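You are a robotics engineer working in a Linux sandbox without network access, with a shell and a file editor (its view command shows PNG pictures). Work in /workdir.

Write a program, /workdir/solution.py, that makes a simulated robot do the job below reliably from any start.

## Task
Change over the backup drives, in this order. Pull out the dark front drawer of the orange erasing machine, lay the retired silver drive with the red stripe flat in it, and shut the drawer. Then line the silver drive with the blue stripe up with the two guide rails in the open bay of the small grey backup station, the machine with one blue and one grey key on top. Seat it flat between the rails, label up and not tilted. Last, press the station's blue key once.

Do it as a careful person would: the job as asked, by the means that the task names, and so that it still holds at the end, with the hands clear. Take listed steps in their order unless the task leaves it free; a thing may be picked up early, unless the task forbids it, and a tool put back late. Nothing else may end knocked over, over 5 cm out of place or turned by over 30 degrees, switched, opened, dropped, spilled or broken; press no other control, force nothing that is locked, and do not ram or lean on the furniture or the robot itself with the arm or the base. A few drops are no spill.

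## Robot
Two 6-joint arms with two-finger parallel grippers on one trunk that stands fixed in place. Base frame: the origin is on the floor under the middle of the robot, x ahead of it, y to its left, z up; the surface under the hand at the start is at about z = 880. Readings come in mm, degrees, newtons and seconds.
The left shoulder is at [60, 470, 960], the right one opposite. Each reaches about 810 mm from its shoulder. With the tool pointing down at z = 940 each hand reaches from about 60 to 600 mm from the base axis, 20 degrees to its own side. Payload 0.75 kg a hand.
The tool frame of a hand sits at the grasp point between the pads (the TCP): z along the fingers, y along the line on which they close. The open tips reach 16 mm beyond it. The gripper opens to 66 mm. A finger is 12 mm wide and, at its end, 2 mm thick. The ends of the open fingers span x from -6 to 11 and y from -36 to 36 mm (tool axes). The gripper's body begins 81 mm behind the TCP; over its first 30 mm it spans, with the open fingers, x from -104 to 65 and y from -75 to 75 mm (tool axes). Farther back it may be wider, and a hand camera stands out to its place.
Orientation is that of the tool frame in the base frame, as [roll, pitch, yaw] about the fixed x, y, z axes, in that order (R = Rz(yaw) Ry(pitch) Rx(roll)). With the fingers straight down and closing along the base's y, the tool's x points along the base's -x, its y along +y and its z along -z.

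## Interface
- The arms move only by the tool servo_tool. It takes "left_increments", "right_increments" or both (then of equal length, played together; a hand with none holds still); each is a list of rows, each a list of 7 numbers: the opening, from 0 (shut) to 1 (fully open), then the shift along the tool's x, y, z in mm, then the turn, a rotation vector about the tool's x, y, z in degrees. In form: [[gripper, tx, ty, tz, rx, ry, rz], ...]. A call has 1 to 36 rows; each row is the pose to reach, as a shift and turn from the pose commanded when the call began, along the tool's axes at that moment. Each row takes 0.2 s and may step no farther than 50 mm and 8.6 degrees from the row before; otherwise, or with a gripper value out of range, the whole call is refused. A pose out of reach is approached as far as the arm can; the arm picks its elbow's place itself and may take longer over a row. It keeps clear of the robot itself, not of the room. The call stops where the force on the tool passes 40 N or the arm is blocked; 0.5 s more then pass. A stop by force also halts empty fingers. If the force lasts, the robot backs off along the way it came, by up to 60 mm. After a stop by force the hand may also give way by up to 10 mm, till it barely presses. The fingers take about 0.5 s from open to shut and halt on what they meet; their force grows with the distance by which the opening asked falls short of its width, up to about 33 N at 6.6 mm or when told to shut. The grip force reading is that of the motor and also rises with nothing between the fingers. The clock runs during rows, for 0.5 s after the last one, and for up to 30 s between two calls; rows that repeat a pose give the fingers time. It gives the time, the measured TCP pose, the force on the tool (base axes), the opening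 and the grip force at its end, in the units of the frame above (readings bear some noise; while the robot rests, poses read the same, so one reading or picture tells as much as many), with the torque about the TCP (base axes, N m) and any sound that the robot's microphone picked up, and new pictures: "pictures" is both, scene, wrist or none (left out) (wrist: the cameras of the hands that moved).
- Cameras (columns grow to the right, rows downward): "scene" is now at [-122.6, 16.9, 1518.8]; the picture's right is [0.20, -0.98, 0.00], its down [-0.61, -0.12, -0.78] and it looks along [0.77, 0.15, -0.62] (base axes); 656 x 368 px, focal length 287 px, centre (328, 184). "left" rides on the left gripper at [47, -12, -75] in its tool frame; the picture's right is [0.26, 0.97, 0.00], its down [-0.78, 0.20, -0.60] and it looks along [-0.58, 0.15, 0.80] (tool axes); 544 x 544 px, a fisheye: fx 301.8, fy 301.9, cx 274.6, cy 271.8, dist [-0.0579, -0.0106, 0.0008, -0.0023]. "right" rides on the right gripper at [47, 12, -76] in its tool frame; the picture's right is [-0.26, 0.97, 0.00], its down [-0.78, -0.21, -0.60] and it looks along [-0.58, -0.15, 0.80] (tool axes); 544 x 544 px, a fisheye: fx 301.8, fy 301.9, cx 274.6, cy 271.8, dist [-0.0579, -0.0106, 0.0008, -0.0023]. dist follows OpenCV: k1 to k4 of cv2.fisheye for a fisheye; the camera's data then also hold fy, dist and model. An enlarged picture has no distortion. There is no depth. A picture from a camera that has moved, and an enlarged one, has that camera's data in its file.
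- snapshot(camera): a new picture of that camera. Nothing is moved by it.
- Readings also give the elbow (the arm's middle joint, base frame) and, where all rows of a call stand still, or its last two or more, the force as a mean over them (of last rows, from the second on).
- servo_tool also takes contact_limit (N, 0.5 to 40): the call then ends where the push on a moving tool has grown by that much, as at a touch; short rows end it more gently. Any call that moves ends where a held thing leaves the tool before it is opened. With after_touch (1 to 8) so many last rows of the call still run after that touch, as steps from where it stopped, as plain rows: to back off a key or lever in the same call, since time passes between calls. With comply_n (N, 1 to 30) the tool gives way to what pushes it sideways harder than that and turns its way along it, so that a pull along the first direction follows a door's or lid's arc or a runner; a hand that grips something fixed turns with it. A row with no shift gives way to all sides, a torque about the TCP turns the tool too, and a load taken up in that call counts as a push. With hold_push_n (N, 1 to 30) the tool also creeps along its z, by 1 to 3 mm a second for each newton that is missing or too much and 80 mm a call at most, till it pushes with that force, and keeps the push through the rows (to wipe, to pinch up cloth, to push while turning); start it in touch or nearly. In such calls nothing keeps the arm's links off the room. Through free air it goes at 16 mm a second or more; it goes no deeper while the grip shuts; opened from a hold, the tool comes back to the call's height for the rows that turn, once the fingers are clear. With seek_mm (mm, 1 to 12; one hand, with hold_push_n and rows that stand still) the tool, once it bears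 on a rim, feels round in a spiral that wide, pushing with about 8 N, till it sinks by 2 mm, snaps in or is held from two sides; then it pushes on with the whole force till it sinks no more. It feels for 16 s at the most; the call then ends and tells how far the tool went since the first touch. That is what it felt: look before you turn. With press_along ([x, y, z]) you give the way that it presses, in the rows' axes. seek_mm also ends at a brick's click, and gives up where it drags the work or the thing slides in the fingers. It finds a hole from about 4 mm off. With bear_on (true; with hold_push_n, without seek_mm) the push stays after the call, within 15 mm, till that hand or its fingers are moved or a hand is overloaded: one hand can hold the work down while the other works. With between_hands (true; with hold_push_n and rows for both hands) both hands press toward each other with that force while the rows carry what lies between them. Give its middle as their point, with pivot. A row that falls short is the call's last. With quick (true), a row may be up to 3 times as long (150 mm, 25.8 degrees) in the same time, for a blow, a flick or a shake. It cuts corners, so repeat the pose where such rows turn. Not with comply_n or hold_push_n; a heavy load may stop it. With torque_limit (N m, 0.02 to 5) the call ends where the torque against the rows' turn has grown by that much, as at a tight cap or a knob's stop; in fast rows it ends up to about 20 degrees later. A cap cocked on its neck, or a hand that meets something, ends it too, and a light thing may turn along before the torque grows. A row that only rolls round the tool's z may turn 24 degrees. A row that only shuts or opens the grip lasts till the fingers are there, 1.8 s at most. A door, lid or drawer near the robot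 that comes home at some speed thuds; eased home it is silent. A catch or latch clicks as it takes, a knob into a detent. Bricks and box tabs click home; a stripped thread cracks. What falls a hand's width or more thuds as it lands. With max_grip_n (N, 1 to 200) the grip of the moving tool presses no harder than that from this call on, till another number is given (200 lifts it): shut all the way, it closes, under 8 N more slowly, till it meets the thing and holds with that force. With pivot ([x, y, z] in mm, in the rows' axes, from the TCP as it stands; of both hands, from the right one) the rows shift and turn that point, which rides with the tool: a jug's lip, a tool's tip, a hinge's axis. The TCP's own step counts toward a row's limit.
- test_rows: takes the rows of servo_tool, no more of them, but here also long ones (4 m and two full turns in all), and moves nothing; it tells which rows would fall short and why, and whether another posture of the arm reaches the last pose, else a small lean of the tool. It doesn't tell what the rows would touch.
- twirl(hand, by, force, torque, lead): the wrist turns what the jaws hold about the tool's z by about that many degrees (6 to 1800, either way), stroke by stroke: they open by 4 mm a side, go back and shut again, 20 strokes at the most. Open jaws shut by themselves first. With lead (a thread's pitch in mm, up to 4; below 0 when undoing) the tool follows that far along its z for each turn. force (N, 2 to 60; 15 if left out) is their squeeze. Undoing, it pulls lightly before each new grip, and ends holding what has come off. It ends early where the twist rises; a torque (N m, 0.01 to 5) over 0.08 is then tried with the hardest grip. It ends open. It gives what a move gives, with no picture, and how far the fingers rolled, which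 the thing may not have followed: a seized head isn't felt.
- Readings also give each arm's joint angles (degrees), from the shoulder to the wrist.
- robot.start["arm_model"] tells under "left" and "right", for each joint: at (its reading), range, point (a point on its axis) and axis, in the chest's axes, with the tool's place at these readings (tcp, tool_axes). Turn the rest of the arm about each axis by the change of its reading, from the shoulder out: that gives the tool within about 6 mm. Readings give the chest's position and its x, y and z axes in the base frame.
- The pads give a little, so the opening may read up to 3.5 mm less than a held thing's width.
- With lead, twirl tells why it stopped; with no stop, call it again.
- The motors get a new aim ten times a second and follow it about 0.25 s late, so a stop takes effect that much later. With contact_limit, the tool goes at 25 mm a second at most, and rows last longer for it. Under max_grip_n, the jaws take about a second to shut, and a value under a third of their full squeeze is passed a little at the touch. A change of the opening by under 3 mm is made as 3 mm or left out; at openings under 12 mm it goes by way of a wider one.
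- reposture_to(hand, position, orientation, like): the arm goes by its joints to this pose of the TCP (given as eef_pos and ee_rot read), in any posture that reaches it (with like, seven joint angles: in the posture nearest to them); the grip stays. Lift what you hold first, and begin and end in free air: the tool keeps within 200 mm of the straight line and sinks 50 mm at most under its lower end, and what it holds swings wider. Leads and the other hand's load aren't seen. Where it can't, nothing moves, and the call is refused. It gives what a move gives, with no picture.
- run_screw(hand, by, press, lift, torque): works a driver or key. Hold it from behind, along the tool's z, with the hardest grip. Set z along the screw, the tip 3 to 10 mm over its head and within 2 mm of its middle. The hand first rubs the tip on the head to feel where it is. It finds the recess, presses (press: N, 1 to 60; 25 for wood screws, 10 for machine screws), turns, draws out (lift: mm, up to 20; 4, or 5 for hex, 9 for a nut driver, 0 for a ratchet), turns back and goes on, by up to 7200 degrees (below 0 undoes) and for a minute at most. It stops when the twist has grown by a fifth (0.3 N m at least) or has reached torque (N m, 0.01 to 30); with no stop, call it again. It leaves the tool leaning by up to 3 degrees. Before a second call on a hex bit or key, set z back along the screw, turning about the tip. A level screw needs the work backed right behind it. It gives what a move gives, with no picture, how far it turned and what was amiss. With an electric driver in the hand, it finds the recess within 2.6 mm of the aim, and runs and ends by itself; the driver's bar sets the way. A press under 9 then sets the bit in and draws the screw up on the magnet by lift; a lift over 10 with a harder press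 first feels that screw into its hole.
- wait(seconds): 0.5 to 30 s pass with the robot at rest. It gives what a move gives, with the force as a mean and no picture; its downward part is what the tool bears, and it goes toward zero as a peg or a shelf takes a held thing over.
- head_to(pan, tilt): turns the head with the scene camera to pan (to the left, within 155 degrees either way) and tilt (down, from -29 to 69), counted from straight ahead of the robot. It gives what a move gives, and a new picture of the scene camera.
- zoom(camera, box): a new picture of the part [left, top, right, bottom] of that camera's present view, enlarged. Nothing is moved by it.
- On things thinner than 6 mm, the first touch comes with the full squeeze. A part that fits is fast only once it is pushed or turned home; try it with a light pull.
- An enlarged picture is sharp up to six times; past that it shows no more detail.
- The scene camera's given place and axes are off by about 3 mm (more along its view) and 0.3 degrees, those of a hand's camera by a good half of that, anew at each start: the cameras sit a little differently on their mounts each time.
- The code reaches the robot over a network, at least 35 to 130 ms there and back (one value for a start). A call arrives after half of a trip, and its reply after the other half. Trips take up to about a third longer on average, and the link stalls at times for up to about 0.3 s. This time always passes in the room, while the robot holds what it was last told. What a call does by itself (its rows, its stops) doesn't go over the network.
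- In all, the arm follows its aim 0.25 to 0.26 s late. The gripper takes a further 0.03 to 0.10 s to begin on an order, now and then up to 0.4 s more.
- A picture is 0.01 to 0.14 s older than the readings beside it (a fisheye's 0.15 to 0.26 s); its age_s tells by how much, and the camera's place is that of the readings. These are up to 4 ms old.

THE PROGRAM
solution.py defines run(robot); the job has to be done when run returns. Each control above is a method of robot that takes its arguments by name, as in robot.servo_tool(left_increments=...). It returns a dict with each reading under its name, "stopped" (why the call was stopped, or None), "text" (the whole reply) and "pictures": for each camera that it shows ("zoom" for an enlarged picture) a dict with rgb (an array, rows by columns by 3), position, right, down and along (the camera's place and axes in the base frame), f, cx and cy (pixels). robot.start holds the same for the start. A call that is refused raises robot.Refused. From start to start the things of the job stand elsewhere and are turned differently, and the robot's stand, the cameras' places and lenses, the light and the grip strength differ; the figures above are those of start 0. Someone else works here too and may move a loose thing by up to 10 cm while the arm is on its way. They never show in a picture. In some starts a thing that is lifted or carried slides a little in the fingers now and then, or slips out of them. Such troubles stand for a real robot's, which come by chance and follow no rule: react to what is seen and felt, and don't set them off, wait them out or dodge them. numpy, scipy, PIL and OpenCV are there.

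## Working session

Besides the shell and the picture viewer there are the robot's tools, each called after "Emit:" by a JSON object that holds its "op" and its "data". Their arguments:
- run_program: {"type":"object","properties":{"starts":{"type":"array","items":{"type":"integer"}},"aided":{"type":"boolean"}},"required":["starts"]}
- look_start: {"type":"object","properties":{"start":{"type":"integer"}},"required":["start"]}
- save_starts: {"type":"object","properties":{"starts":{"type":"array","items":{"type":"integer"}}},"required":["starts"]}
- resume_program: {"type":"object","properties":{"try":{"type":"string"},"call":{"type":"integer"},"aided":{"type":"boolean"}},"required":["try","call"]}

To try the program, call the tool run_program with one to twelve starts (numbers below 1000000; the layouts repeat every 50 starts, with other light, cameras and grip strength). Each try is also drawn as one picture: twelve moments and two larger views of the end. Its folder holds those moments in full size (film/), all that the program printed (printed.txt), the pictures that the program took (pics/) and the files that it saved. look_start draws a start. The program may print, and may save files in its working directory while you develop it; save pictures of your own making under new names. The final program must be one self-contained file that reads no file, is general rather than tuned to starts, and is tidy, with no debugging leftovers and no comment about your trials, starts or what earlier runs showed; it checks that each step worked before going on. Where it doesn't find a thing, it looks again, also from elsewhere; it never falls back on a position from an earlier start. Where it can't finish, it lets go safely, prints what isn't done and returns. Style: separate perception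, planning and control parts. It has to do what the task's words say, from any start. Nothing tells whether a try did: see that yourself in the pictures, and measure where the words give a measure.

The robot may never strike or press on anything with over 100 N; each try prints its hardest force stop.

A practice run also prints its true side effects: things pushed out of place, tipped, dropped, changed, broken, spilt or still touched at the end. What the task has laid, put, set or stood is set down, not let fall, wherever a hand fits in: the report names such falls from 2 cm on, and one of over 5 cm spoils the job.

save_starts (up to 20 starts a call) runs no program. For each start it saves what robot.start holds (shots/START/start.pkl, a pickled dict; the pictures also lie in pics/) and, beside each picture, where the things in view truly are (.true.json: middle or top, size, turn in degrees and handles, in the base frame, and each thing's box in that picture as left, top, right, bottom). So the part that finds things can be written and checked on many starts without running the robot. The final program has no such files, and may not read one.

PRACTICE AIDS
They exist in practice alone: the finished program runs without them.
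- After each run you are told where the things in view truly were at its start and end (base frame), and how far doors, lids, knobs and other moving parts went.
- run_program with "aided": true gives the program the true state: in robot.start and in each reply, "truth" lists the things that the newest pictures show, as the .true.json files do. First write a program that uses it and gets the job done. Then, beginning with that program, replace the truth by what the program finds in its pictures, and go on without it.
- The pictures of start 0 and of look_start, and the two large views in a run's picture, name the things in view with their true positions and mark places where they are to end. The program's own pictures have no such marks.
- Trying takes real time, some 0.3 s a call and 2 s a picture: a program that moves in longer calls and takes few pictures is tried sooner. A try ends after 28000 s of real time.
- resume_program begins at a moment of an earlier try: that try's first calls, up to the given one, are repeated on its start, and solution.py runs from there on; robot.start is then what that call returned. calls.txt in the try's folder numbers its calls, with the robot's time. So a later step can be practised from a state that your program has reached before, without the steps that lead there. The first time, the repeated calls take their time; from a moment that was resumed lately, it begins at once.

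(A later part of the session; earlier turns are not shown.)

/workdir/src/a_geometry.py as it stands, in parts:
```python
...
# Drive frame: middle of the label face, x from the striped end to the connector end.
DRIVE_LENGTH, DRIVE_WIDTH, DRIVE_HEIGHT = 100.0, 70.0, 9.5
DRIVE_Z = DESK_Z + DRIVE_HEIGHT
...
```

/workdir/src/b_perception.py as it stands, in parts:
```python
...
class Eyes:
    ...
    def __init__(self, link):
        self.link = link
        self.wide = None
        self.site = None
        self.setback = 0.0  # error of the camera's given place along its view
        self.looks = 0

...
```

Emit:
{"op": "run_program", "data": {"starts": [20,21,22,23,24,25,26,27,28,29]}}

```text
start 20: the program ran to its end; ended at 313 s after 221 calls; force stops 0; side effects: none; picture: runs/029_start20/film.png
truly, at the start (base frame, mm): degausser tray middle [556.0, -50.0, 928.0], slid to 0.0 (shut 0.0, open 145.0); retired drive middle [343.0, 137.0, 885.0], turned 65.0 degrees; weekly backup drive middle [336.0, 267.0, 885.0], turned 21.0 degrees; backup station bay top [627.0, 250.0, 920.0], turned -90.0 degrees; backup station backup key middle [715.0, 278.0, 968.0], slid to -0.0 (shut 0.0, open 2.0); voice recorder middle [355.0, 460.0, 889.0], turned -76.0 degrees; drive crusher lever middle [556.0, -420.0, 1241.0], turned to -0.0 degrees (shut 0.0, open 52.0); drive crusher ram middle [590.0, -420.0, 972.0], slid to -0.0 (shut 0.0, open 30.0); backup station middle [645.0, 250.0, 922.0], turned -90.0 degrees; microfiche drawer middle [442.0, 170.0, 740.0], slid to 0.0 (shut 0.0, open 343.0); backup station verify key middle [715.0, 222.0, 968.0], slid to -0.0 (shut 0.0, open 2.0); dictation deck erase key middle [540.0, 595.0, 928.0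], slid to -0.0 (shut 0.0, open 2.0); degausser erase key middle [512.0, -120.0, 1015.0], slid to -0.0 (shut 0.0, open 2.0)
truly, at the end (base frame, mm): degausser tray middle [556.0, -50.0, 928.0], slid to -0.0 (shut 0.0, open 145.0); retired drive middle [618.0, -44.0, 924.0], turned 89.0 degrees; weekly backup drive middle [628.0, 249.0, 925.0], turned 90.0 degrees; backup station bay top [627.0, 250.0, 920.0], turned -90.0 degrees; backup station backup key middle [715.0, 278.0, 968.0], slid to -0.0 (shut 0.0, open 2.0); voice recorder middle [355.0, 460.0, 889.0], turned -76.0 degrees; drive crusher lever middle [556.0, -420.0, 1241.0], turned to -0.0 degrees (shut 0.0, open 52.0); dictation cassette middle [325.0, 650.0, 884.0], turned -102.0 degrees; drive crusher ram middle [590.0, -420.0, 972.0], slid to -0.0 (shut 0.0, open 30.0); degausser erase key middle [512.0, -120.0, 1015.0], slid to -0.0 (shut 0.0, open 2.0); dictation cassette middle [355.0, 760.0, 884.0], turned -81.0 degrees; dictation deck play key middle [540.0, 695.0, 928.0], slid to -0.0 (shut 0.0, open 2.0); index d drawer middle [454.0, 547.0, 742.0], slid to 0.0 (shut 0.0, open 343.0)
truly, parts that move: degausser tray slides from 0 (shut) to 145 (open) mm: 0 at the start, 0 to 145 on the way, -0 at the end; backup station backup key slides from 0 (shut) to 2 (open) mm: -0 at the start, -0 to 2 on the way, -0 at the end; drive crusher lever turns from 0 (shut) to 52 (open) degrees: -0 at the start, -0 to -0 on the way, -0 at the end; drive crusher ram slides from 0 (shut) to 30 (open) mm: -0 at the start, -0 to -0 on the way, -0 at the end; microfiche drawer slides from 0 (shut) to 343 (open) mm: 0 at the start, 0 to 0 on the way, 0 at the end; backup station verify key slides from 0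 (shut) to 2 (open) mm: -0 at the start, -0 to -0 on the way, -0 at the end; dictation deck erase key slides from 0 (shut) to 2 (open) mm: -0 at the start, -0 to -0 on the way, -0 at the end; degausser erase key slides from 0 (shut) to 2 (open) mm: -0 at the start, -0 to -0 on the way, -0 at the end
Done.

start 21: the program ran to its end; ended at 336 s after 240 calls; force stops 0; side effects: none; picture: runs/029_start21/film.png
truly, at the start (base frame, mm): degausser tray middle [506.0, -100.0, 928.0], slid to 0.0 (shut 0.0, open 145.0); retired drive middle [283.0, 85.0, 885.0], turned -59.0 degrees; weekly backup drive middle [325.0, 219.0, 885.0], turned -95.0 degrees; backup station bay top [577.0, 200.0, 920.0], turned -90.0 degrees; backup station backup key middle [665.0, 228.0, 968.0], slid to -0.0 (shut 0.0, open 2.0); drive crusher lever middle [506.0, -470.0, 1241.0], turned to -0.0 degrees (shut 0.0, open 52.0); drive crusher ram middle [540.0, -470.0, 972.0], slid to 0.0 (shut 0.0, open 30.0); voice recorder middle [305.0, 410.0, 889.0], turned -76.0 degrees; backup station middle [595.0, 200.0, 922.0], turned -90.0 degrees; backup station verify key middle [665.0, 172.0, 968.0], slid to -0.0 (shut 0.0, open 2.0); degausser erase key middle [462.0, -170.0, 1015.0], slid to -0.0 (shut 0.0, open 2.0); microfiche drawer middle [392.0, 121.0, 740.0], slid to 0.0 (shut 0.0, open 343.0); degausser middle [595.0, -100.0, 965.0], turned -90.0 degrees; recorder charger middle [601.0, 400.0, 900.0], turned -90.0 degrees
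truly, at the end (base frame, mm): degausser tray middle [506.0, -100.0, 928.0], slid to -0.0 (shut 0.0, open 145.0); weekly backup drive middle [577.0, 199.0, 925.0], turned 91.0 degrees; backup station bay top [577.0, 200.0, 920.0], turned -90.0 degrees; backup station backup key middle [665.0, 228.0, 968.0], slid to -0.0 (shut 0.0, open 2.0); voice recorder middle [305.0, 410.0, 889.0], turned -76.0 degrees; drive crusher lever middle [506.0, -470.0, 1241.0], turned to -0.0 degrees (shut 0.0, open 52.0); dictation cassette middle [275.0, 600.0, 884.0], turned -102.0 degrees; drive crusher ram middle [540.0, -470.0, 972.0], slid to 0.0 (shut 0.0, open 30.0); dictation deck erase key middle [490.0, 545.0, 928.0], slid to -0.0 (shut 0.0, open 2.0); degausser erase key middle [462.0, -170.0, 1015.0], slid to -0.0 (shut 0.0, open 2.0); dictation deck play key middle [490.0, 645.0, 928.0], slid to -0.0 (shut 0.0, open 2.0); dictation cassette middle [305.0, 710.0, 884.0], turned -81.0 degrees; index d drawer middle [404.0, 497.0, 742.0], slid to 0.0 (shut 0.0, open 343.0); dictation deck middle [565.0, 620.0, 909.0], turned -90.0 degrees; recorder charger middle [601.0, 400.0, 900.0], turned -90.0 degrees; dictation deck cassette lid middle [582.0, 670.0, 936.0], turned to -0.0 degrees (shut 0.0, open 95.0)
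truly, parts that move: degausser tray slides from 0 (shut) to 145 (open) mm: 0 at the start, 0 to 145 on the way, -0 at the end; backup station backup key slides from 0 (shut) to 2 (open) mm: -0 at the start, -0 to 2 on the way, -0 at the end; drive crusher lever turns from 0 (shut) to 52 (open) degrees: -0 at the start, -0 to -0 on the way, -0 at the end; drive crusher ram slides from 0 (shut) to 30 (open) mm: 0 at the start, 0 to 0 on the way, 0 at the end; backup station verify key slides from 0 (shut) to 2 (open) mm: -0 at the start, -0 to -0 on the way, -0 at the end; degausser erase key slides from 0 (shut) to 2 (open) mm: -0 at the start, -0 to -0 on the way, -0 at the end; microfiche drawer slides from 0 (shut) to 343 (open) mm: 0 at the start, 0 to 0 on the way, 0 at the end; dictation deck erase key slides from 0 (shut) to 2 (open) mm: -0 at the start, -0 to -0 on the way, -0 at the end
Done.

start 22: the program ran to its end; ended at 301 s after 208 calls; force stops 0; side effects: none; picture: runs/029_start22/film.png
truly, at the start (base frame, mm): degausser tray middle [506.0, -100.0, 928.0], slid to 0.0 (shut 0.0, open 145.0); retired drive middle [307.0, 67.0, 885.0], turned 88.0 degrees; weekly backup drive middle [307.0, 217.0, 885.0], turned 31.0 degrees; backup station bay top [577.0, 200.0, 920.0], turned -90.0 degrees; backup station backup key middle [665.0, 228.0, 968.0], slid to -0.0 (shut 0.0, open 2.0); degausser erase key middle [462.0, -170.0, 1015.0], slid to -0.0 (shut 0.0, open 2.0); degausser power switch middle [459.0, 1.0, 938.0], slid to 0.0 (shut 0.0, open 12.0); voice recorder middle [305.0, 410.0, 889.0], turned -76.0 degrees; degausser middle [595.0, -100.0, 965.0], turned -90.0 degrees; backup station middle [595.0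, 200.0, 922.0], turned -90.0 degrees; backup station verify key middle [665.0, 172.0, 968.0], slid to -0.0 (shut 0.0, open 2.0); microfiche drawer middle [392.0, 120.0, 740.0], slid to 0.0 (shut 0.0, open 343.0); recorder charger middle [601.0, 400.0, 900.0], turned -90.0 degrees
truly, at the end (base frame, mm): degausser tray middle [506.0, -100.0, 928.0], slid to -0.0 (shut 0.0, open 145.0); weekly backup drive middle [577.0, 199.0, 925.0], turned 90.0 degrees; backup station bay top [577.0, 200.0, 920.0], turned -90.0 degrees; backup station backup key middle [665.0, 228.0, 968.0], slid to -0.0 (shut 0.0, open 2.0); voice recorder middle [305.0, 410.0, 889.0], turned -76.0 degrees; drive crusher lever middle [506.0, -470.0, 1241.0], turned to -0.0 degrees (shut 0.0, open 52.0); dictation cassette middle [275.0, 600.0, 884.0], turned -102.0 degrees; dictation deck erase key middle [490.0, 545.0, 928.0], slid to -0.0 (shut 0.0, open 2.0); drive crusher ram middle [540.0, -470.0, 972.0], slid to 0.0 (shut 0.0, open 30.0); degausser erase key middle [462.0, -170.0, 1015.0], slid to -0.0 (shut 0.0, open 2.0); dictation deck play key middle [490.0, 645.0, 928.0], slid to -0.0 (shut 0.0, open 2.0); dictation cassette middle [305.0, 710.0, 884.0], turned -81.0 degrees; dictation deck rewind key middle [490.0, 695.0, 928.0], slid to -0.0 (shut 0.0, open 2.0); index d drawer middle [404.0, 497.0, 742.0], slid to 0.0 (shut 0.0, open 343.0); dictation deck middle [565.0, 620.0, 909.0], turned -90.0 degrees; recorder charger middle [601.0, 400.0, 900.0], turned -90.0 degrees
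truly, parts that move: degausser tray slides from 0 (shut) to 145 (open) mm: 0 at the start, 0 to 145 on the way, -0 at the end; backup station backup key slides from 0 (shut) to 2 (open) mm: -0 at the start, -0 to 2 on the way, -0 at the end; degausser erase key slides from 0 (shut) to 2 (open) mm: -0 at the start, -0 to -0 on the way, -0 at the end; degausser power switch slides from 0 (shut) to 12 (open) mm: 0 at the start, 0 to 0 on the way, 0 at the end; backup station verify key slides from 0 (shut) to 2 (open) mm: -0 at the start, -0 to -0 on the way, -0 at the end; microfiche drawer slides from 0 (shut) to 343 (open) mm: 0 at the start, 0 to 0 on the way, 0 at the end; dictation deck erase key slides from 0 (shut) to 2 (open) mm: -0 at the start, -0 to -0 on the way, -0 at the end; dictation deck stop key slides from 0 (shut) to 2 (open) mm: -0 at the start, -0 to -0 on the way, -0 at the end
Done.

start 23: the program ran to its end; ended at 310 s after 224 calls; force stops 0; side effects: none; picture: runs/029_start23/film.png
truly, at the start (base frame, mm): degausser tray middle [506.0, -50.0, 928.0], slid to 0.0 (shut 0.0, open 145.0); retired drive middle [300.0, 128.0, 885.0], turned 117.0 degrees; weekly backup drive middle [301.0, 253.0, 885.0], turned 1.0 degrees; backup station bay top [577.0, 250.0, 920.0], turned -90.0 degrees; backup station backup key middle [665.0, 278.0, 968.0], slid to -0.0 (shut 0.0, open 2.0); drive crusher lever middle [506.0, -420.0, 1241.0], turned to -0.0 degrees (shut 0.0, open 52.0); drive crusher ram middle [540.0, -420.0, 972.0], slid to 0.0 (shut 0.0, open 30.0); degausser power switch middle [459.0, 51.0, 938.0], slid to 0.0 (shut 0.0, open 12.0); voice recorder middle [305.0, 460.0, 889.0], turned -76.0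 degrees; backup station middle [595.0, 250.0, 922.0], turned -90.0 degrees; degausser erase key middle [462.0, -120.0, 1015.0], slid to -0.0 (shut 0.0, open 2.0); microfiche drawer middle [392.0, 170.0, 740.0], slid to 0.0 (shut 0.0, open 343.0); backup station verify key middle [665.0, 222.0, 968.0], slid to -0.0 (shut 0.0, open 2.0)
truly, at the end (base frame, mm): degausser tray middle [506.0, -50.0, 928.0], slid to -0.0 (shut 0.0, open 145.0); weekly backup drive middle [578.0, 248.0, 925.0], turned 90.0 degrees; backup station bay top [577.0, 250.0, 920.0], turned -90.0 degrees; backup station backup key middle [665.0, 278.0, 968.0], slid to -0.0 (shut 0.0, open 2.0); voice recorder middle [305.0, 460.0, 889.0], turned -76.0 degrees; drive crusher lever middle [506.0, -420.0, 1241.0], turned to -0.0 degrees (shut 0.0, open 52.0); drive crusher ram middle [540.0, -420.0, 972.0], slid to 0.0 (shut 0.0, open 30.0); dictation cassette middle [275.0, 650.0, 884.0], turned -102.0 degrees; dictation deck stop key middle [490.0, 645.0, 928.0], slid to -0.0 (shut 0.0, open 2.0); degausser erase key middle [462.0, -120.0, 1015.0], slid to -0.0 (shut 0.0, open 2.0); dictation deck play key middle [490.0, 695.0, 928.0], slid to -0.0 (shut 0.0, open 2.0); dictation cassette middle [305.0, 760.0, 884.0], turned -81.0 degrees; index d drawer middle [404.0, 547.0, 742.0], slid to 0.0 (shut 0.0, open 343.0); recorder charger middle [601.0, 450.0, 900.0], turned -90.0 degrees; backup station middle [595.0, 250.0, 922.0], turned -90.0 degrees; dictation deck middle [565.0, 670.0, 909.0], turned -90.0 degrees
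truly, parts that move: degausser tray slides from 0 (shut) to 145 (open) mm: 0 at the start, 0 to 145 on the way, -0 at the end; backup station backup key slides from 0 (shut) to 2 (open) mm: -0 at the start, -0 to 2 on the way, -0 at the end; drive crusher lever turns from 0 (shut) to 52 (open) degrees: -0 at the start, -0 to -0 on the way, -0 at the end; drive crusher ram slides from 0 (shut) to 30 (open) mm: 0 at the start, 0 to 0 on the way, 0 at the end; degausser power switch slides from 0 (shut) to 12 (open) mm: 0 at the start, 0 to 0 on the way, 0 at the end; degausser erase key slides from 0 (shut) to 2 (open) mm: -0 at the start, -0 to -0 on the way, -0 at the end; microfiche drawer slides from 0 (shut) to 343 (open) mm: 0 at the start, 0 to 0 on the way, 0 at the end; backup station verify key slides from 0 (shut) to 2 (open) mm: -0 at the start, -0 to -0 on the way, -0 at the end
Done.

start 24: the program ran to its end; ended at 343 s after 241 calls; force stops 0; side effects: none; picture: runs/029_start24/film.png
truly, at the start (base frame, mm): degausser tray middle [506.0, -100.0, 928.0], slid to 0.0 (shut 0.0, open 145.0); retired drive middle [283.0, 53.0, 885.0], turned -158.0 degrees; weekly backup drive middle [315.0, 186.0, 885.0], turned -148.0 degrees; backup station bay top [577.0, 200.0, 920.0], turned -90.0 degrees; backup station backup key middle [665.0, 228.0, 968.0], slid to -0.0 (shut 0.0, open 2.0); drive crusher lever middle [506.0, -470.0, 1241.0], turned to -0.0 degrees (shut 0.0, open 52.0); drive crusher ram middle [540.0, -470.0, 972.0], slid to 0.0 (shut 0.0, open 30.0); degausser erase key middle [462.0, -170.0, 1015.0], slid to -0.0 (shut 0.0, open 2.0); voice recorder middle [305.0, 410.0, 889.0], turned -76.0 degrees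; microfiche drawer middle [392.0, 120.0, 740.0], slid to 0.0 (shut 0.0, open 343.0); backup station middle [595.0, 200.0, 922.0], turned -90.0 degrees; degausser middle [595.0, -100.0, 965.0], turned -90.0 degrees; backup station verify key middle [665.0, 172.0, 968.0], slid to -0.0 (shut 0.0, open 2.0)
truly, at the end (base frame, mm): degausser tray middle [506.0, -100.0, 928.0], slid to -0.0 (shut 0.0, open 145.0); weekly backup drive middle [577.0, 199.0, 925.0], turned 90.0 degrees; backup station bay top [577.0, 200.0, 920.0], turned -90.0 degrees; backup station backup key middle [665.0, 228.0, 968.0], slid to -0.0 (shut 0.0, open 2.0); voice recorder middle [305.0, 410.0, 889.0], turned -76.0 degrees; drive crusher lever middle [506.0, -470.0, 1241.0], turned to -0.0 degrees (shut 0.0, open 52.0); dictation cassette middle [275.0, 600.0, 884.0], turned -102.0 degrees; drive crusher ram middle [540.0, -470.0, 972.0], slid to 0.0 (shut 0.0, open 30.0); dictation deck erase key middle [490.0, 545.0, 928.0], slid to -0.0 (shut 0.0, open 2.0); degausser erase key middle [462.0, -170.0, 1015.0], slid to -0.0 (shut 0.0, open 2.0); dictation deck play key middle [490.0, 645.0, 928.0], slid to -0.0 (shut 0.0, open 2.0); dictation cassette middle [305.0, 710.0, 884.0], turned -81.0 degrees; index d drawer middle [404.0, 497.0, 742.0], slid to 0.0 (shut 0.0, open 343.0); dictation deck middle [565.0, 620.0, 909.0], turned -90.0 degrees; recorder charger middle [601.0, 400.0, 900.0], turned -90.0 degrees; dictation deck cassette lid middle [582.0, 670.0, 936.0], turned to -0.0 degrees (shut 0.0, open 95.0)
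truly, parts that move: degausser tray slides from 0 (shut) to 145 (open) mm: 0 at the start, 0 to 145 on the way, -0 at the end; backup station backup key slides from 0 (shut) to 2 (open) mm: -0 at the start, -0 to 2 on the way, -0 at the end; drive crusher lever turns from 0 (shut) to 52 (open) degrees: -0 at the start, -0 to -0 on the way, -0 at the end; drive crusher ram slides from 0 (shut) to 30 (open) mm: 0 at the start, 0 to 0 on the way, 0 at the end; degausser erase key slides from 0 (shut) to 2 (open) mm: -0 at the start, -0 to -0 on the way, -0 at the end; microfiche drawer slides from 0 (shut) to 343 (open) mm: 0 at the start, 0 to 0 on the way, 0 at the end; backup station verify key slides from 0 (shut) to 2 (open) mm: -0 at the start, -0 to -0 on the way, -0 at the end; dictation deck erase key slides from 0 (shut) to 2 (open) mm: -0 at the start, -0 to -0 on the way, -0 at the end
Done.

start 25: the program ran to its end; ended at 319 s after 228 calls; force stops 0; side effects: none; picture: runs/029_start25/film.png
truly, at the start (base frame, mm): degausser tray middle [506.0, -100.0, 928.0], slid to 0.0 (shut 0.0, open 145.0); retired drive middle [326.0, 70.0, 885.0], turned -15.0 degrees; weekly backup drive middle [323.0, 196.0, 885.0], turned -105.0 degrees; backup station bay top [577.0, 200.0, 920.0], turned -90.0 degrees; backup station backup key middle [665.0, 228.0, 968.0], slid to -0.0 (shut 0.0, open 2.0); drive crusher lever middle [506.0, -470.0, 1241.0], turned to -0.0 degrees (shut 0.0, open 52.0); drive crusher ram middle [540.0, -470.0, 972.0], slid to -0.0 (shut 0.0, open 30.0); voice recorder middle [305.0, 410.0, 889.0], turned -76.0 degrees; backup station middle [595.0, 200.0, 922.0], turned -90.0 degrees; degausser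 erase key middle [462.0, -170.0, 1015.0], slid to -0.0 (shut 0.0, open 2.0); backup station verify key middle [665.0, 172.0, 968.0], slid to -0.0 (shut 0.0, open 2.0); microfiche drawer middle [392.0, 120.0, 740.0], slid to 0.0 (shut 0.0, open 343.0); degausser middle [595.0, -100.0, 965.0], turned -90.0 degrees
truly, at the end (base frame, mm): degausser tray middle [506.0, -100.0, 928.0], slid to -0.0 (shut 0.0, open 145.0); weekly backup drive middle [578.0, 199.0, 925.0], turned 90.0 degrees; backup station bay top [577.0, 200.0, 920.0], turned -90.0 degrees; backup station backup key middle [665.0, 228.0, 968.0], slid to -0.0 (shut 0.0, open 2.0); voice recorder middle [305.0, 410.0, 889.0], turned -76.0 degrees; drive crusher lever middle [506.0, -470.0, 1241.0], turned to -0.0 degrees (shut 0.0, open 52.0); dictation cassette middle [275.0, 600.0, 884.0], turned -102.0 degrees; drive crusher ram middle [540.0, -470.0, 972.0], slid to -0.0 (shut 0.0, open 30.0); dictation deck erase key middle [490.0, 545.0, 928.0], slid to -0.0 (shut 0.0, open 2.0); degausser erase key middle [462.0, -170.0, 1015.0], slid to -0.0 (shut 0.0, open 2.0); dictation deck play key middle [490.0, 645.0, 928.0], slid to -0.0 (shut 0.0, open 2.0); dictation cassette middle [305.0, 710.0, 884.0], turned -81.0 degrees; index d drawer middle [404.0, 497.0, 742.0], slid to 0.0 (shut 0.0, open 343.0); recorder charger middle [601.0, 400.0, 900.0], turned -90.0 degrees; dictation deck middle [565.0, 620.0, 909.0], turned -90.0 degrees; dictation deck cassette lid middle [582.0, 670.0, 936.0], turned to -0.0 degrees (shut 0.0, open 95.0)
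truly, parts that move: degausser tray slides from 0 (shut) to 145 (open) mm: 0 at the start, 0 to 145 on the way, -0 at the end; backup station backup key slides from 0 (shut) to 2 (open) mm: -0 at the start, -0 to 2 on the way, -0 at the end; drive crusher lever turns from 0 (shut) to 52 (open) degrees: -0 at the start, -0 to -0 on the way, -0 at the end; drive crusher ram slides from 0 (shut) to 30 (open) mm: -0 at the start, -0 to -0 on the way, -0 at the end; degausser erase key slides from 0 (shut) to 2 (open) mm: -0 at the start, -0 to -0 on the way, -0 at the end; backup station verify key slides from 0 (shut) to 2 (open) mm: -0 at the start, -0 to -0 on the way, -0 at the end; microfiche drawer slides from 0 (shut) to 343 (open) mm: 0 at the start, 0 to 0 on the way, 0 at the end; dictation deck erase key slides from 0 (shut) to 2 (open) mm: -0 at the start, -0 to -0 on the way, -0 at the end
Done.

start 26: the program ran to its end; ended at 260 s after 194 calls; force stops 0; side effects: none; picture: runs/029_start26/film.png
truly, at the start (base frame, mm): degausser tray middle [506.0, -100.0, 928.0], slid to 0.0 (shut 0.0, open 145.0); retired drive middle [300.0, 55.0, 885.0], turned -82.0 degrees; weekly backup drive middle [329.0, 206.0, 885.0], turned 71.0 degrees; backup station bay top [577.0, 200.0, 920.0], turned -90.0 degrees; backup station backup key middle [665.0, 228.0, 968.0], slid to -0.0 (shut 0.0, open 2.0); drive crusher lever middle [506.0, -470.0, 1241.0], turned to -0.0 degrees (shut 0.0, open 52.0); drive crusher ram middle [540.0, -470.0, 972.0], slid to 0.0 (shut 0.0, open 30.0); voice recorder middle [305.0, 410.0, 889.0], turned -76.0 degrees; degausser erase key middle [462.0, -170.0, 1015.0], slid to -0.0 (shut 0.0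, open 2.0); microfiche drawer middle [392.0, 120.0, 740.0], slid to 0.0 (shut 0.0, open 343.0); backup station middle [595.0, 200.0, 922.0], turned -90.0 degrees; backup station verify key middle [665.0, 172.0, 968.0], slid to -0.0 (shut 0.0, open 2.0); degausser middle [595.0, -100.0, 965.0], turned -90.0 degrees
truly, at the end (base frame, mm): degausser tray middle [506.0, -100.0, 928.0], slid to -0.0 (shut 0.0, open 145.0); weekly backup drive middle [578.0, 198.0, 925.0], turned 90.0 degrees; backup station bay top [577.0, 200.0, 920.0], turned -90.0 degrees; backup station backup key middle [665.0, 228.0, 968.0], slid to -0.0 (shut 0.0, open 2.0); voice recorder middle [305.0, 410.0, 889.0], turned -76.0 degrees; drive crusher lever middle [506.0, -470.0, 1241.0], turned to -0.0 degrees (shut 0.0, open 52.0); dictation cassette middle [275.0, 600.0, 884.0], turned -102.0 degrees; drive crusher ram middle [540.0, -470.0, 972.0], slid to 0.0 (shut 0.0, open 30.0); dictation deck erase key middle [490.0, 545.0, 928.0], slid to -0.0 (shut 0.0, open 2.0); degausser erase key middle [462.0, -170.0, 1015.0], slid to -0.0 (shut 0.0, open 2.0); dictation deck play key middle [490.0, 645.0, 928.0], slid to -0.0 (shut 0.0, open 2.0); dictation cassette middle [305.0, 710.0, 884.0], turned -81.0 degrees; dictation deck rewind key middle [490.0, 695.0, 928.0], slid to -0.0 (shut 0.0, open 2.0); index d drawer middle [404.0, 497.0, 742.0], slid to 0.0 (shut 0.0, open 343.0); dictation deck middle [565.0, 620.0, 909.0], turned -90.0 degrees; recorder charger middle [601.0, 400.0, 900.0], turned -90.0 degrees
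truly, parts that move: degausser tray slides from 0 (shut) to 145 (open) mm: 0 at the start, 0 to 145 on the way, -0 at the end; backup station backup key slides from 0 (shut) to 2 (open) mm: -0 at the start, -0 to 2 on the way, -0 at the end; drive crusher lever turns from 0 (shut) to 52 (open) degrees: -0 at the start, -0 to -0 on the way, -0 at the end; drive crusher ram slides from 0 (shut) to 30 (open) mm: 0 at the start, 0 to 0 on the way, 0 at the end; degausser erase key slides from 0 (shut) to 2 (open) mm: -0 at the start, -0 to -0 on the way, -0 at the end; microfiche drawer slides from 0 (shut) to 343 (open) mm: 0 at the start, 0 to 0 on the way, 0 at the end; backup station verify key slides from 0 (shut) to 2 (open) mm: -0 at the start, -0 to -0 on the way, -0 at the end; dictation deck erase key slides from 0 (shut) to 2 (open) mm: -0 at the start, -0 to -0 on the way, -0 at the end
Done.

start 27: the program ran to its end; ended at 307 s after 227 calls; force stops 0; side effects: none; picture: runs/029_start27/film.png
truly, at the start (base frame, mm): degausser tray middle [506.0, -50.0, 928.0], slid to 0.0 (shut 0.0, open 145.0); retired drive middle [305.0, 136.0, 885.0], turned -35.0 degrees; weekly backup drive middle [329.0, 267.0, 885.0], turned -115.0 degrees; backup station bay top [577.0, 250.0, 920.0], turned -90.0 degrees; backup station backup key middle [665.0, 278.0, 968.0], slid to -0.0 (shut 0.0, open 2.0); drive crusher lever middle [506.0, -420.0, 1241.0], turned to -0.0 degrees (shut 0.0, open 52.0); voice recorder middle [305.0, 460.0, 889.0], turned -76.0 degrees; drive crusher ram middle [540.0, -420.0, 972.0], slid to 0.0 (shut 0.0, open 30.0); backup station middle [595.0, 250.0, 922.0], turned -90.0 degrees; backup station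 verify key middle [665.0, 222.0, 968.0], slid to -0.0 (shut 0.0, open 2.0); microfiche drawer middle [392.0, 170.0, 740.0], slid to 0.0 (shut 0.0, open 343.0); dictation deck erase key middle [490.0, 595.0, 928.0], slid to -0.0 (shut 0.0, open 2.0); recorder charger middle [601.0, 450.0, 900.0], turned -90.0 degrees; degausser erase key middle [462.0, -120.0, 1015.0], slid to -0.0 (shut 0.0, open 2.0); degausser middle [595.0, -50.0, 965.0], turned -90.0 degrees
truly, at the end (base frame, mm): degausser tray middle [506.0, -50.0, 928.0], slid to -0.0 (shut 0.0, open 145.0); weekly backup drive middle [578.0, 248.0, 925.0], turned 90.0 degrees; backup station bay top [577.0, 250.0, 920.0], turned -90.0 degrees; backup station backup key middle [665.0, 278.0, 968.0], slid to -0.0 (shut 0.0, open 2.0); voice recorder middle [305.0, 460.0, 889.0], turned -76.0 degrees; drive crusher lever middle [506.0, -420.0, 1241.0], turned to -0.0 degrees (shut 0.0, open 52.0); drive crusher ram middle [540.0, -420.0, 972.0], slid to 0.0 (shut 0.0, open 30.0); dictation cassette middle [275.0, 650.0, 884.0], turned -102.0 degrees; degausser erase key middle [462.0, -120.0, 1015.0], slid to -0.0 (shut 0.0, open 2.0); dictation deck play key middle [490.0, 695.0, 928.0], slid to -0.0 (shut 0.0, open 2.0); dictation cassette middle [305.0, 760.0, 884.0], turned -81.0 degrees; index d drawer middle [404.0, 547.0, 742.0], slid to 0.0 (shut 0.0, open 343.0); recorder charger middle [601.0, 450.0, 900.0], turned -90.0 degrees; backup station middle [595.0, 250.0, 922.0], turned -90.0 degrees; dictation deck middle [565.0, 670.0, 909.0], turned -90.0 degrees
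truly, parts that move: degausser tray slides from 0 (shut) to 145 (open) mm: 0 at the start, 0 to 145 on the way, -0 at the end; backup station backup key slides from 0 (shut) to 2 (open) mm: -0 at the start, -0 to 2 on the way, -0 at the end; drive crusher lever turns from 0 (shut) to 52 (open) degrees: -0 at the start, -0 to -0 on the way, -0 at the end; drive crusher ram slides from 0 (shut) to 30 (open) mm: 0 at the start, 0 to 0 on the way, 0 at the end; backup station verify key slides from 0 (shut) to 2 (open) mm: -0 at the start, -0 to -0 on the way, -0 at the end; microfiche drawer slides from 0 (shut) to 343 (open) mm: 0 at the start, 0 to 0 on the way, 0 at the end; dictation deck erase key slides from 0 (shut) to 2 (open) mm: -0 at the start, -0 to -0 on the way, -0 at the end; degausser erase key slides from 0 (shut) to 2 (open) mm: -0 at the start, -0 to -0 on the way, -0 at the end
Done.

start 28: the program ran to its end; ended at 290 s after 212 calls; force stops 0; side effects: none; picture: runs/029_start28/film.png
truly, at the start (base frame, mm): degausser tray middle [506.0, -150.0, 928.0], slid to 0.0 (shut 0.0, open 145.0); retired drive middle [306.0, 10.0, 885.0], turned 105.0 degrees; weekly backup drive middle [302.0, 158.0, 885.0], turned 144.0 degrees; backup station bay top [577.0, 150.0, 920.0], turned -90.0 degrees; backup station backup key middle [665.0, 178.0, 968.0], slid to -0.0 (shut 0.0, open 2.0); degausser erase key middle [462.0, -220.0, 1015.0], slid to -0.0 (shut 0.0, open 2.0); degausser power switch middle [459.0, -49.0, 938.0], slid to 0.0 (shut 0.0, open 12.0); voice recorder middle [305.0, 360.0, 889.0], turned -76.0 degrees; degausser middle [595.0, -150.0, 965.0], turned -90.0 degrees; microfiche drawer middle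 [392.0, 70.0, 740.0], slid to 0.0 (shut 0.0, open 343.0); backup station middle [595.0, 150.0, 922.0], turned -90.0 degrees; backup station verify key middle [665.0, 122.0, 968.0], slid to -0.0 (shut 0.0, open 2.0)
truly, at the end (base frame, mm): degausser tray middle [506.0, -150.0, 928.0], slid to -0.0 (shut 0.0, open 145.0); weekly backup drive middle [578.0, 149.0, 925.0], turned 90.0 degrees; backup station bay top [577.0, 150.0, 920.0], turned -90.0 degrees; backup station backup key middle [665.0, 178.0, 968.0], slid to -0.0 (shut 0.0, open 2.0); voice recorder middle [305.0, 360.0, 889.0], turned -76.0 degrees; dictation cassette middle [275.0, 550.0, 884.0], turned -102.0 degrees; drive crusher lever middle [506.0, -520.0, 1241.0], turned to -0.0 degrees (shut 0.0, open 52.0); degausser erase key middle [462.0, -220.0, 1015.0], slid to -0.0 (shut 0.0, open 2.0); dictation deck erase key middle [490.0, 495.0, 928.0], slid to -0.0 (shut 0.0, open 2.0); dictation deck stop key middle [490.0, 545.0, 928.0], slid to -0.0 (shut 0.0, open 2.0); drive crusher ram middle [540.0, -520.0, 972.0], slid to 0.0 (shut 0.0, open 30.0); dictation cassette middle [305.0, 660.0, 884.0], turned -81.0 degrees; dictation deck rewind key middle [490.0, 645.0, 928.0], slid to -0.0 (shut 0.0, open 2.0); dictation deck middle [565.0, 570.0, 909.0], turned -90.0 degrees; index d drawer middle [404.0, 447.0, 742.0], slid to 0.0 (shut 0.0, open 343.0); dictation deck cassette lid middle [582.0, 620.0, 936.0], turned to -0.0 degrees (shut 0.0, open 95.0)
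truly, parts that move: degausser tray slides from 0 (shut) to 145 (open) mm: 0 at the start, 0 to 145 on the way, -0 at the end; backup station backup key slides from 0 (shut) to 2 (open) mm: -0 at the start, -0 to 2 on the way, -0 at the end; degausser erase key slides from 0 (shut) to 2 (open) mm: -0 at the start, -0 to -0 on the way, -0 at the end; degausser power switch slides from 0 (shut) to 12 (open) mm: 0 at the start, 0 to 0 on the way, 0 at the end; microfiche drawer slides from 0 (shut) to 343 (open) mm: 0 at the start, 0 to 0 on the way, 0 at the end; backup station verify key slides from 0 (shut) to 2 (open) mm: -0 at the start, -0 to -0 on the way, -0 at the end; dictation deck erase key slides from 0 (shut) to 2 (open) mm: -0 at the start, -0 to -0 on the way, -0 at the end; dictation deck stop key slides from 0 (shut) to 2 (open) mm: -0 at the start, -0 to -0 on the way, -0 at the end
Done.

start 29: the program ran to its end; ended at 350 s after 242 calls; force stops 0; side effects: none; picture: runs/029_start29/film.png
truly, at the start (base frame, mm): degausser tray middle [506.0, -150.0, 928.0], slid to 0.0 (shut 0.0, open 145.0); retired drive middle [291.0, 34.0, 885.0], turned -132.0 degrees; weekly backup drive middle [306.0, 143.0, 885.0], turned -89.0 degrees; backup station bay top [577.0, 150.0, 920.0], turned -90.0 degrees; backup station backup key middle [665.0, 178.0, 968.0], slid to -0.0 (shut 0.0, open 2.0); drive crusher lever middle [506.0, -520.0, 1241.0], turned to -0.0 degrees (shut 0.0, open 52.0); drive crusher ram middle [540.0, -520.0, 972.0], slid to 0.0 (shut 0.0, open 30.0); voice recorder middle [305.0, 360.0, 889.0], turned -76.0 degrees; degausser erase key middle [462.0, -220.0, 1015.0], slid to -0.0 (shut 0.0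, open 2.0); microfiche drawer middle [392.0, 70.0, 740.0], slid to 0.0 (shut 0.0, open 343.0); backup station middle [595.0, 150.0, 922.0], turned -90.0 degrees; backup station verify key middle [665.0, 122.0, 968.0], slid to -0.0 (shut 0.0, open 2.0)
truly, at the end (base frame, mm): degausser tray middle [506.0, -150.0, 928.0], slid to -0.0 (shut 0.0, open 145.0); retired drive middle [568.0, -147.0, 924.0], turned -88.0 degrees; weekly backup drive middle [577.0, 150.0, 925.0], turned 91.0 degrees; backup station bay top [577.0, 150.0, 920.0], turned -90.0 degrees; backup station backup key middle [665.0, 178.0, 968.0], slid to -0.0 (shut 0.0, open 2.0); voice recorder middle [305.0, 360.0, 889.0], turned -76.0 degrees; dictation cassette middle [275.0, 550.0, 884.0], turned -102.0 degrees; drive crusher lever middle [506.0, -520.0, 1241.0], turned to -0.0 degrees (shut 0.0, open 52.0); dictation deck erase key middle [490.0, 495.0, 928.0], slid to -0.0 (shut 0.0, open 2.0); degausser erase key middle [462.0, -220.0, 1015.0], slid to -0.0 (shut 0.0, open 2.0); dictation deck stop key middle [490.0, 545.0, 928.0], slid to -0.0 (shut 0.0, open 2.0); drive crusher ram middle [540.0, -520.0, 972.0], slid to 0.0 (shut 0.0, open 30.0); dictation cassette middle [305.0, 660.0, 884.0], turned -81.0 degrees; dictation deck rewind key middle [490.0, 645.0, 928.0], slid to -0.0 (shut 0.0, open 2.0); dictation deck middle [565.0, 570.0, 909.0], turned -90.0 degrees; index d drawer middle [404.0, 447.0, 742.0], slid to 0.0 (shut 0.0, open 343.0)
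truly, parts that move: degausser tray slides from 0 (shut) to 145 (open) mm: 0 at the start, 0 to 145 on the way, -0 at the end; backup station backup key slides from 0 (shut) to 2 (open) mm: -0 at the start, -0 to 2 on the way, -0 at the end; drive crusher lever turns from 0 (shut) to 52 (open) degrees: -0 at the start, -0 to -0 on the way, -0 at the end; drive crusher ram slides from 0 (shut) to 30 (open) mm: 0 at the start, 0 to 0 on the way, 0 at the end; degausser erase key slides from 0 (shut) to 2 (open) mm: -0 at the start, -0 to -0 on the way, -0 at the end; microfiche drawer slides from 0 (shut) to 343 (open) mm: 0 at the start, 0 to 0 on the way, 0 at the end; backup station verify key slides from 0 (shut) to 2 (open) mm: -0 at the start, -0 to -0 on the way, -0 at the end; dictation deck erase key slides from 0 (shut) to 2 (open) mm: -0 at the start, -0 to -0 on the way, -0 at the end
Done.
```

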